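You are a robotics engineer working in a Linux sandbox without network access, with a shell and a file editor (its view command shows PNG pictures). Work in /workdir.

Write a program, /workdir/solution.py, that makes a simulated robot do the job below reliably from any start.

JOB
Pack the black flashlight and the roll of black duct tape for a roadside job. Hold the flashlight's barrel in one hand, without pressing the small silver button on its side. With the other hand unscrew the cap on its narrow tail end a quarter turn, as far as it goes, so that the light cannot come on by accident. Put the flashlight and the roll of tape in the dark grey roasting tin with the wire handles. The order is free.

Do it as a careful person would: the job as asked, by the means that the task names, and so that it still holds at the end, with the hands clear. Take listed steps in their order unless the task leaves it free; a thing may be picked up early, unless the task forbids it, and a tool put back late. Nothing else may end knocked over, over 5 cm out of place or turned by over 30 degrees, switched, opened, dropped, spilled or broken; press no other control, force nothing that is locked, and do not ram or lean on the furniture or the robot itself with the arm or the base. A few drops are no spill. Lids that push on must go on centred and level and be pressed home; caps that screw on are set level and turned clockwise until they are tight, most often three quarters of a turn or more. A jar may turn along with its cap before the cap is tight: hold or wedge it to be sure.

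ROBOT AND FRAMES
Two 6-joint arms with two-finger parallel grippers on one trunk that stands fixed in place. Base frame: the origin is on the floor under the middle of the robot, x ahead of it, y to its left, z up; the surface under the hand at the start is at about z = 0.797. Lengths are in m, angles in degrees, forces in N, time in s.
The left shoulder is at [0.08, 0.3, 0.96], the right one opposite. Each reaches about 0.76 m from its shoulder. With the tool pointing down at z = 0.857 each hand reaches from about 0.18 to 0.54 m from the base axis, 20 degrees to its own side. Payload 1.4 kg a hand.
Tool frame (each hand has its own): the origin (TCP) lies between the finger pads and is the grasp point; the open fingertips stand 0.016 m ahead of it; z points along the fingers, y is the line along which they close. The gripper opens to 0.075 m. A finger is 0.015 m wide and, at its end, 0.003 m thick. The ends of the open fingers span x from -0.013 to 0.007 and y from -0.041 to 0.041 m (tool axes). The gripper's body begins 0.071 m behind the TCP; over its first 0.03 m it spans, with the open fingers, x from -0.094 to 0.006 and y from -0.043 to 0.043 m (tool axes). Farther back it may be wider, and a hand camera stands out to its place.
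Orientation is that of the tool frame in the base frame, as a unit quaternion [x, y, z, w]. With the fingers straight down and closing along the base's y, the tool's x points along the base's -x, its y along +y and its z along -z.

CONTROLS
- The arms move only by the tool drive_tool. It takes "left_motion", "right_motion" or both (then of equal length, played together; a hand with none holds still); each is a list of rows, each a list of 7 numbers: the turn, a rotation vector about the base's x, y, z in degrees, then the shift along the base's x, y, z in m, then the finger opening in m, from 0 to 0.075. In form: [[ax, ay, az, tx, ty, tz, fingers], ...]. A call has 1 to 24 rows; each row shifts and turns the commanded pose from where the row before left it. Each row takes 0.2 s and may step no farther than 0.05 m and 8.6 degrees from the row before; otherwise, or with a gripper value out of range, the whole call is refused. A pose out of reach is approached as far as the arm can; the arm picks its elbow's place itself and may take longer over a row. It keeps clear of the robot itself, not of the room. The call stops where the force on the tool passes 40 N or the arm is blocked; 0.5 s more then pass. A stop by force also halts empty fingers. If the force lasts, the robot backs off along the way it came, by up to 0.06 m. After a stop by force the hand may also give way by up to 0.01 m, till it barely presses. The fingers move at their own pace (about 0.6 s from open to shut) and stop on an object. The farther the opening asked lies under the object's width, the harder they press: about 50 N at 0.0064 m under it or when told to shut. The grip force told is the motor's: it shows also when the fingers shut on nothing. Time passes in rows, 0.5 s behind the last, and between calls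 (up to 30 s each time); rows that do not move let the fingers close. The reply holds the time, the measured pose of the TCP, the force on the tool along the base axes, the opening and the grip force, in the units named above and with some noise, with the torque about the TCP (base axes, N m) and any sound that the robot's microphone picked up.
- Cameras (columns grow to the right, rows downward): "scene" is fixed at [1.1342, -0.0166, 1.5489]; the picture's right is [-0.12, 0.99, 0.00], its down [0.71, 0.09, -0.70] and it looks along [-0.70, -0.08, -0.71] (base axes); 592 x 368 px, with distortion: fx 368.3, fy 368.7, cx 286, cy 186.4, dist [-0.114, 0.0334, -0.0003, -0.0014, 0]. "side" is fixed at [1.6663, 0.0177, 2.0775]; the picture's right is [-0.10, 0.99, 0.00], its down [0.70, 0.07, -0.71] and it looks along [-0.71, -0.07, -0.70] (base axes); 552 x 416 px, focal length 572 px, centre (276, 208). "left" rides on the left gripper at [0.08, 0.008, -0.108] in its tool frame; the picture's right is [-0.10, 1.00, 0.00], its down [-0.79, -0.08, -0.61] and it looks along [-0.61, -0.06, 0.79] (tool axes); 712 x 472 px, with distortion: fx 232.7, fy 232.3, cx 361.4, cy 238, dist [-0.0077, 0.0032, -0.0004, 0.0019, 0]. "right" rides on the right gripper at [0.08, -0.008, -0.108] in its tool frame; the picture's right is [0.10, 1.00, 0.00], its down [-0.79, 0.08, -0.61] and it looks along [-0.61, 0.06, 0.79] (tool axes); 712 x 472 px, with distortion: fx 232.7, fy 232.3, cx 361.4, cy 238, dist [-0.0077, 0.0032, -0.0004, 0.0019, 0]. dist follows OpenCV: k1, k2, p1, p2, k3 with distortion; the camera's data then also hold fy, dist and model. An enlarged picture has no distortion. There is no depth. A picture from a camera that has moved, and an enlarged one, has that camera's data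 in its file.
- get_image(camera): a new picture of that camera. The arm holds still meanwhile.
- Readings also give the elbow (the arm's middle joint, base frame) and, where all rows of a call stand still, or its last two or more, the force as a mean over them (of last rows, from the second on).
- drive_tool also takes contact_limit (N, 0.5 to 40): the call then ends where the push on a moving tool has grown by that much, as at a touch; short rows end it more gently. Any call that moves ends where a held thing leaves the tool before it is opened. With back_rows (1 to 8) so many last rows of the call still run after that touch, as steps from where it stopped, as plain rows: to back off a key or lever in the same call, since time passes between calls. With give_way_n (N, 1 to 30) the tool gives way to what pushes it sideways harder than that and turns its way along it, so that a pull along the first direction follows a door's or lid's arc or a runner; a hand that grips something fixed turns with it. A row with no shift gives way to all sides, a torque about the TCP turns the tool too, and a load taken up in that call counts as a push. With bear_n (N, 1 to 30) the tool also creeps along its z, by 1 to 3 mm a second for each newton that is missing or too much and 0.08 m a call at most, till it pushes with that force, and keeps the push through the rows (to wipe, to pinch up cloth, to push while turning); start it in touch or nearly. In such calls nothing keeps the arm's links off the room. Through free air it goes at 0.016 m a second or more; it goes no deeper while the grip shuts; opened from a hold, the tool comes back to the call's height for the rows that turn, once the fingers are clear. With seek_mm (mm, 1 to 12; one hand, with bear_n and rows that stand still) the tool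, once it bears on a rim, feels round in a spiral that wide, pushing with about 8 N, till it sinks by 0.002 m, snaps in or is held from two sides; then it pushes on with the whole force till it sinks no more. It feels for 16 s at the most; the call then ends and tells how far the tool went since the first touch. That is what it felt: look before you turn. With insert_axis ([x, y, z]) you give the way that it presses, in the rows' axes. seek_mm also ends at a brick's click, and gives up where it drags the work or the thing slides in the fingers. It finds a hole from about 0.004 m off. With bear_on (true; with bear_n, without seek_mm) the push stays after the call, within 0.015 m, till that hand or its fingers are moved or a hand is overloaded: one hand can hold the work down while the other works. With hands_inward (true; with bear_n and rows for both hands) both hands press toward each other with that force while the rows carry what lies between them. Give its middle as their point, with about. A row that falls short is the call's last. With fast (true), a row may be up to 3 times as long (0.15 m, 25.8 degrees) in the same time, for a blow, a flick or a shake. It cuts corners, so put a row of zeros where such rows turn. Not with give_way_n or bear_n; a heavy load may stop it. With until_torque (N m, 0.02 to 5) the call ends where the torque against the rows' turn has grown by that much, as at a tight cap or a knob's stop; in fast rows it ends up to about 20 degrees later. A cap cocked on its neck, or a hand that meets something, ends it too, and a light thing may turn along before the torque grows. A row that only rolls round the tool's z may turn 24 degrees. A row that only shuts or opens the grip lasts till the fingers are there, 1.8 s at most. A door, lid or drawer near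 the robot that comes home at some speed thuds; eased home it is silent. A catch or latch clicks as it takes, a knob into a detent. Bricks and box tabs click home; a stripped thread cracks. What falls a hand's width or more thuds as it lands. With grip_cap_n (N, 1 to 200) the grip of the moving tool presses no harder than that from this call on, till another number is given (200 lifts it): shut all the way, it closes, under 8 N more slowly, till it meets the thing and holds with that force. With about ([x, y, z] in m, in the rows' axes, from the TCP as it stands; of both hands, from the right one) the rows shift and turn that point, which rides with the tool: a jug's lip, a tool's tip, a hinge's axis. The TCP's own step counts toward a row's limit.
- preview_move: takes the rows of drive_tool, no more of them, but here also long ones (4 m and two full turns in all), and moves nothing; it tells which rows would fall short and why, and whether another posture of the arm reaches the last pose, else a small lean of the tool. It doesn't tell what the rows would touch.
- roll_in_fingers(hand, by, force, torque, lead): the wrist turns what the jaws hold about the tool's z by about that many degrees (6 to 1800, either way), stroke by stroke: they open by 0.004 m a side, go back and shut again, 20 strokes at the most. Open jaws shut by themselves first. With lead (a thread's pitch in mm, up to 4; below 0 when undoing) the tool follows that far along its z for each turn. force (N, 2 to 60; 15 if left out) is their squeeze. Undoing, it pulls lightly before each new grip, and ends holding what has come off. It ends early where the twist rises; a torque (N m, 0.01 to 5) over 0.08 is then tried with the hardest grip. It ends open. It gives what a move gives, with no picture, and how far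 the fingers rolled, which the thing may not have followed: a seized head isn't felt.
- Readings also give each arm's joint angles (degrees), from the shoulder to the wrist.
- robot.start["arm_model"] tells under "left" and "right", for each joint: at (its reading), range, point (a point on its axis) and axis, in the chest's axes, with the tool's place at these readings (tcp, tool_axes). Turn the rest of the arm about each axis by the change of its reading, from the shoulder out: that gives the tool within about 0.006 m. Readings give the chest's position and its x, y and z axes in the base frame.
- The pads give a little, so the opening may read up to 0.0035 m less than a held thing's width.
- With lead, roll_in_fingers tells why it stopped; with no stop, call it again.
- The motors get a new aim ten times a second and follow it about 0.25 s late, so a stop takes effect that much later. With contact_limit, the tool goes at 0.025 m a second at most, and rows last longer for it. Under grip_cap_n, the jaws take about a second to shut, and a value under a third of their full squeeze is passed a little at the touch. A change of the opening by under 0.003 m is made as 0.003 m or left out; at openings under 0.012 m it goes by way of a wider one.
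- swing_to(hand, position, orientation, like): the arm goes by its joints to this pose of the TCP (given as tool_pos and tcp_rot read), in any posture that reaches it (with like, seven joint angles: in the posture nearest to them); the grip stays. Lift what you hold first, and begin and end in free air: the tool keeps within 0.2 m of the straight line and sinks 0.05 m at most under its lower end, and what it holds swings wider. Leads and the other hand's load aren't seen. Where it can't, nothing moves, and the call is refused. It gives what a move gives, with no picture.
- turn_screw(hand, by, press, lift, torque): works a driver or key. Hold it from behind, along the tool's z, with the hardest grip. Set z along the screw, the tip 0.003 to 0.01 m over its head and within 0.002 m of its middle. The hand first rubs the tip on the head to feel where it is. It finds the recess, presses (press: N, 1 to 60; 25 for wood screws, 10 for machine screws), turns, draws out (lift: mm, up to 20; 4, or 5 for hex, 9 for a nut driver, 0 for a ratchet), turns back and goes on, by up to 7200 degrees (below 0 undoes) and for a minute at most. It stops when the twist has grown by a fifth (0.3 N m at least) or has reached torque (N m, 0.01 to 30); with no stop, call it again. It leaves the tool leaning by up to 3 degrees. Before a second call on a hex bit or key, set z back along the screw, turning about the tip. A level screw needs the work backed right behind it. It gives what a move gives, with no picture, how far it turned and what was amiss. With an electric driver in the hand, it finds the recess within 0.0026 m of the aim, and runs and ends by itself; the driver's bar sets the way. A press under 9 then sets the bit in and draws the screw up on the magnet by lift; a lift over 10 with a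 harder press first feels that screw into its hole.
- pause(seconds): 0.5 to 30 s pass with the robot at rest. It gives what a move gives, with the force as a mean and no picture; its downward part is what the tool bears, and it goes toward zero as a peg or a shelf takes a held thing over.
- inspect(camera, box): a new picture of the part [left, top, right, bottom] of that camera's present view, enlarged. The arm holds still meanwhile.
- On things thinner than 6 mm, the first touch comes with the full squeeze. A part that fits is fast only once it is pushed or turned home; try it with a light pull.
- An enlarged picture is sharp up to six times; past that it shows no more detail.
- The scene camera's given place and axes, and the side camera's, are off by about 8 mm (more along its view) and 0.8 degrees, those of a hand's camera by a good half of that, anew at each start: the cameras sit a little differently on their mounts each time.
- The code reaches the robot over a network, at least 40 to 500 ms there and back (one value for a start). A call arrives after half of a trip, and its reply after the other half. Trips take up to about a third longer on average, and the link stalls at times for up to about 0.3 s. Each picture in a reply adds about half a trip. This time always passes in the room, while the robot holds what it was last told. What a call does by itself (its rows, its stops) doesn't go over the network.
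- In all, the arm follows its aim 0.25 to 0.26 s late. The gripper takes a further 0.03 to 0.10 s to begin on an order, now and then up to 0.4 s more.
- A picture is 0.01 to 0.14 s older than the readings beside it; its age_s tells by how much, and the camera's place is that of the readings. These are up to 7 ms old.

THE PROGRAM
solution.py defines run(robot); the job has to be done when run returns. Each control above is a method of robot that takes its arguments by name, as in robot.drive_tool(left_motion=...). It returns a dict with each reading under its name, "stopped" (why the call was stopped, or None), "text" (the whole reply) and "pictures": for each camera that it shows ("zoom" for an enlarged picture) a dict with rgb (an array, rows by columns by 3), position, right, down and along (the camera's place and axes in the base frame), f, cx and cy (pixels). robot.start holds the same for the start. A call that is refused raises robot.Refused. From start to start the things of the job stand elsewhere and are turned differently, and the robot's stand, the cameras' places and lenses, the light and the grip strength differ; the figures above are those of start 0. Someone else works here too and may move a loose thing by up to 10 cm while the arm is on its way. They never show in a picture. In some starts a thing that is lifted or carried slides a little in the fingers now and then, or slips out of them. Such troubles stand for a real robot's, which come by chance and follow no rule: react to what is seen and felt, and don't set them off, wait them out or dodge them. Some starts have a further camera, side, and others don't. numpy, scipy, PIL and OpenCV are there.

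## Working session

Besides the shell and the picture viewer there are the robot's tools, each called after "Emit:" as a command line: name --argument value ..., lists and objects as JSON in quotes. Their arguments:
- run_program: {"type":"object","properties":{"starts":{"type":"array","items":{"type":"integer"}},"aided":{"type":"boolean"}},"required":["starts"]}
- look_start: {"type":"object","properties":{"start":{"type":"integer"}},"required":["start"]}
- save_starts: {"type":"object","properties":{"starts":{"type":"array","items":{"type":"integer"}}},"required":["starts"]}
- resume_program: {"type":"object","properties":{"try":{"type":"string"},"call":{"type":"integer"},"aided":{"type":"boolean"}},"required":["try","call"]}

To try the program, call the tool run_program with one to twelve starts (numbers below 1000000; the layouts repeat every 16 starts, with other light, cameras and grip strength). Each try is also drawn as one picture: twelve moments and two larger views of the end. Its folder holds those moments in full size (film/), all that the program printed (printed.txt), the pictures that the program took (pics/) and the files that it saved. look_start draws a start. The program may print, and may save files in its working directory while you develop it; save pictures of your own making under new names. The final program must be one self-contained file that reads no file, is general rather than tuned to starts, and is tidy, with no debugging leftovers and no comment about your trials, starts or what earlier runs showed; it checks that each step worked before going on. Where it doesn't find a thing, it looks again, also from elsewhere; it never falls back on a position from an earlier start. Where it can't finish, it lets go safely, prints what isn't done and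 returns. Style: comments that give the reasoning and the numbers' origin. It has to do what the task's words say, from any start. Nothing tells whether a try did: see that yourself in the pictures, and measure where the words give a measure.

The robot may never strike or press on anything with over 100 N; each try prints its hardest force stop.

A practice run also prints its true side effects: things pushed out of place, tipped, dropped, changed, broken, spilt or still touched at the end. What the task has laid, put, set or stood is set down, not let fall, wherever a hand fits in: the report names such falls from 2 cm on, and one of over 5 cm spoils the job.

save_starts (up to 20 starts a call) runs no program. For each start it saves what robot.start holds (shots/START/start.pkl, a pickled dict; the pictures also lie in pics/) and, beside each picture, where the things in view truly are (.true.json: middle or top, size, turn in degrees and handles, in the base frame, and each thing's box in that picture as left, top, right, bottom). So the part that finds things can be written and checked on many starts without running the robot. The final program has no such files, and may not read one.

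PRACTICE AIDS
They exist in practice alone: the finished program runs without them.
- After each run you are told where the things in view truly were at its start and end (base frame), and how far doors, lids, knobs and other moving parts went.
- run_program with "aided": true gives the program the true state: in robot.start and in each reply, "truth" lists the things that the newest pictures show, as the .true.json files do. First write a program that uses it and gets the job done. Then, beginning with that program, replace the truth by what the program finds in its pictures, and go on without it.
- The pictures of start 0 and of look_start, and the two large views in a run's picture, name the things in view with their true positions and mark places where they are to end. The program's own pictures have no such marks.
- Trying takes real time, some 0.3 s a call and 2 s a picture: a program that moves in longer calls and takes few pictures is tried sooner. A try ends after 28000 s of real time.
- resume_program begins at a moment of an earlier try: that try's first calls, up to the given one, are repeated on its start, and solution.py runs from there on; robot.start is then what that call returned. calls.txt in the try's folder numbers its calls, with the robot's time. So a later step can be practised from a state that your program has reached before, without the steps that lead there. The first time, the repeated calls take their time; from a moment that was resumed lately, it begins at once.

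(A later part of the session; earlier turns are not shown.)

View /workdir/runs/035_start117/film.png

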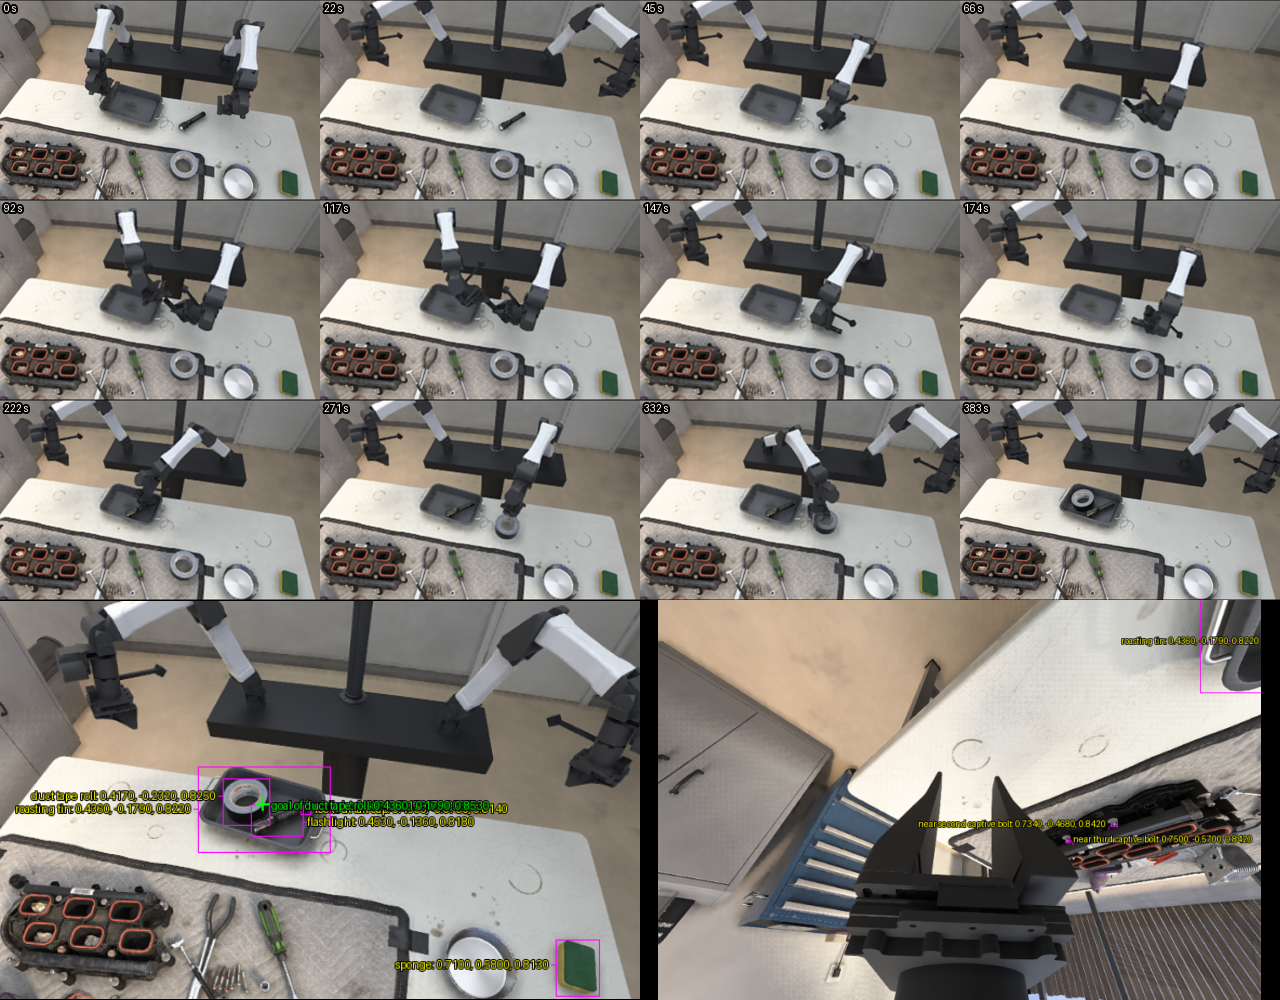

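```bash
cd /workdir && for d in runs/034_* runs/035_*; do cmp $d/solution.py solution.py && echo "$d same"; done
```

```text
runs/034_start109 same
runs/034_start110 same
runs/034_start111 same
runs/034_start112 same
runs/034_start113 same
runs/034_start114 same
runs/035_start115 same
runs/035_start116 same
runs/035_start117 same
runs/035_start118 same
runs/035_start119 same
runs/035_start120 same
```

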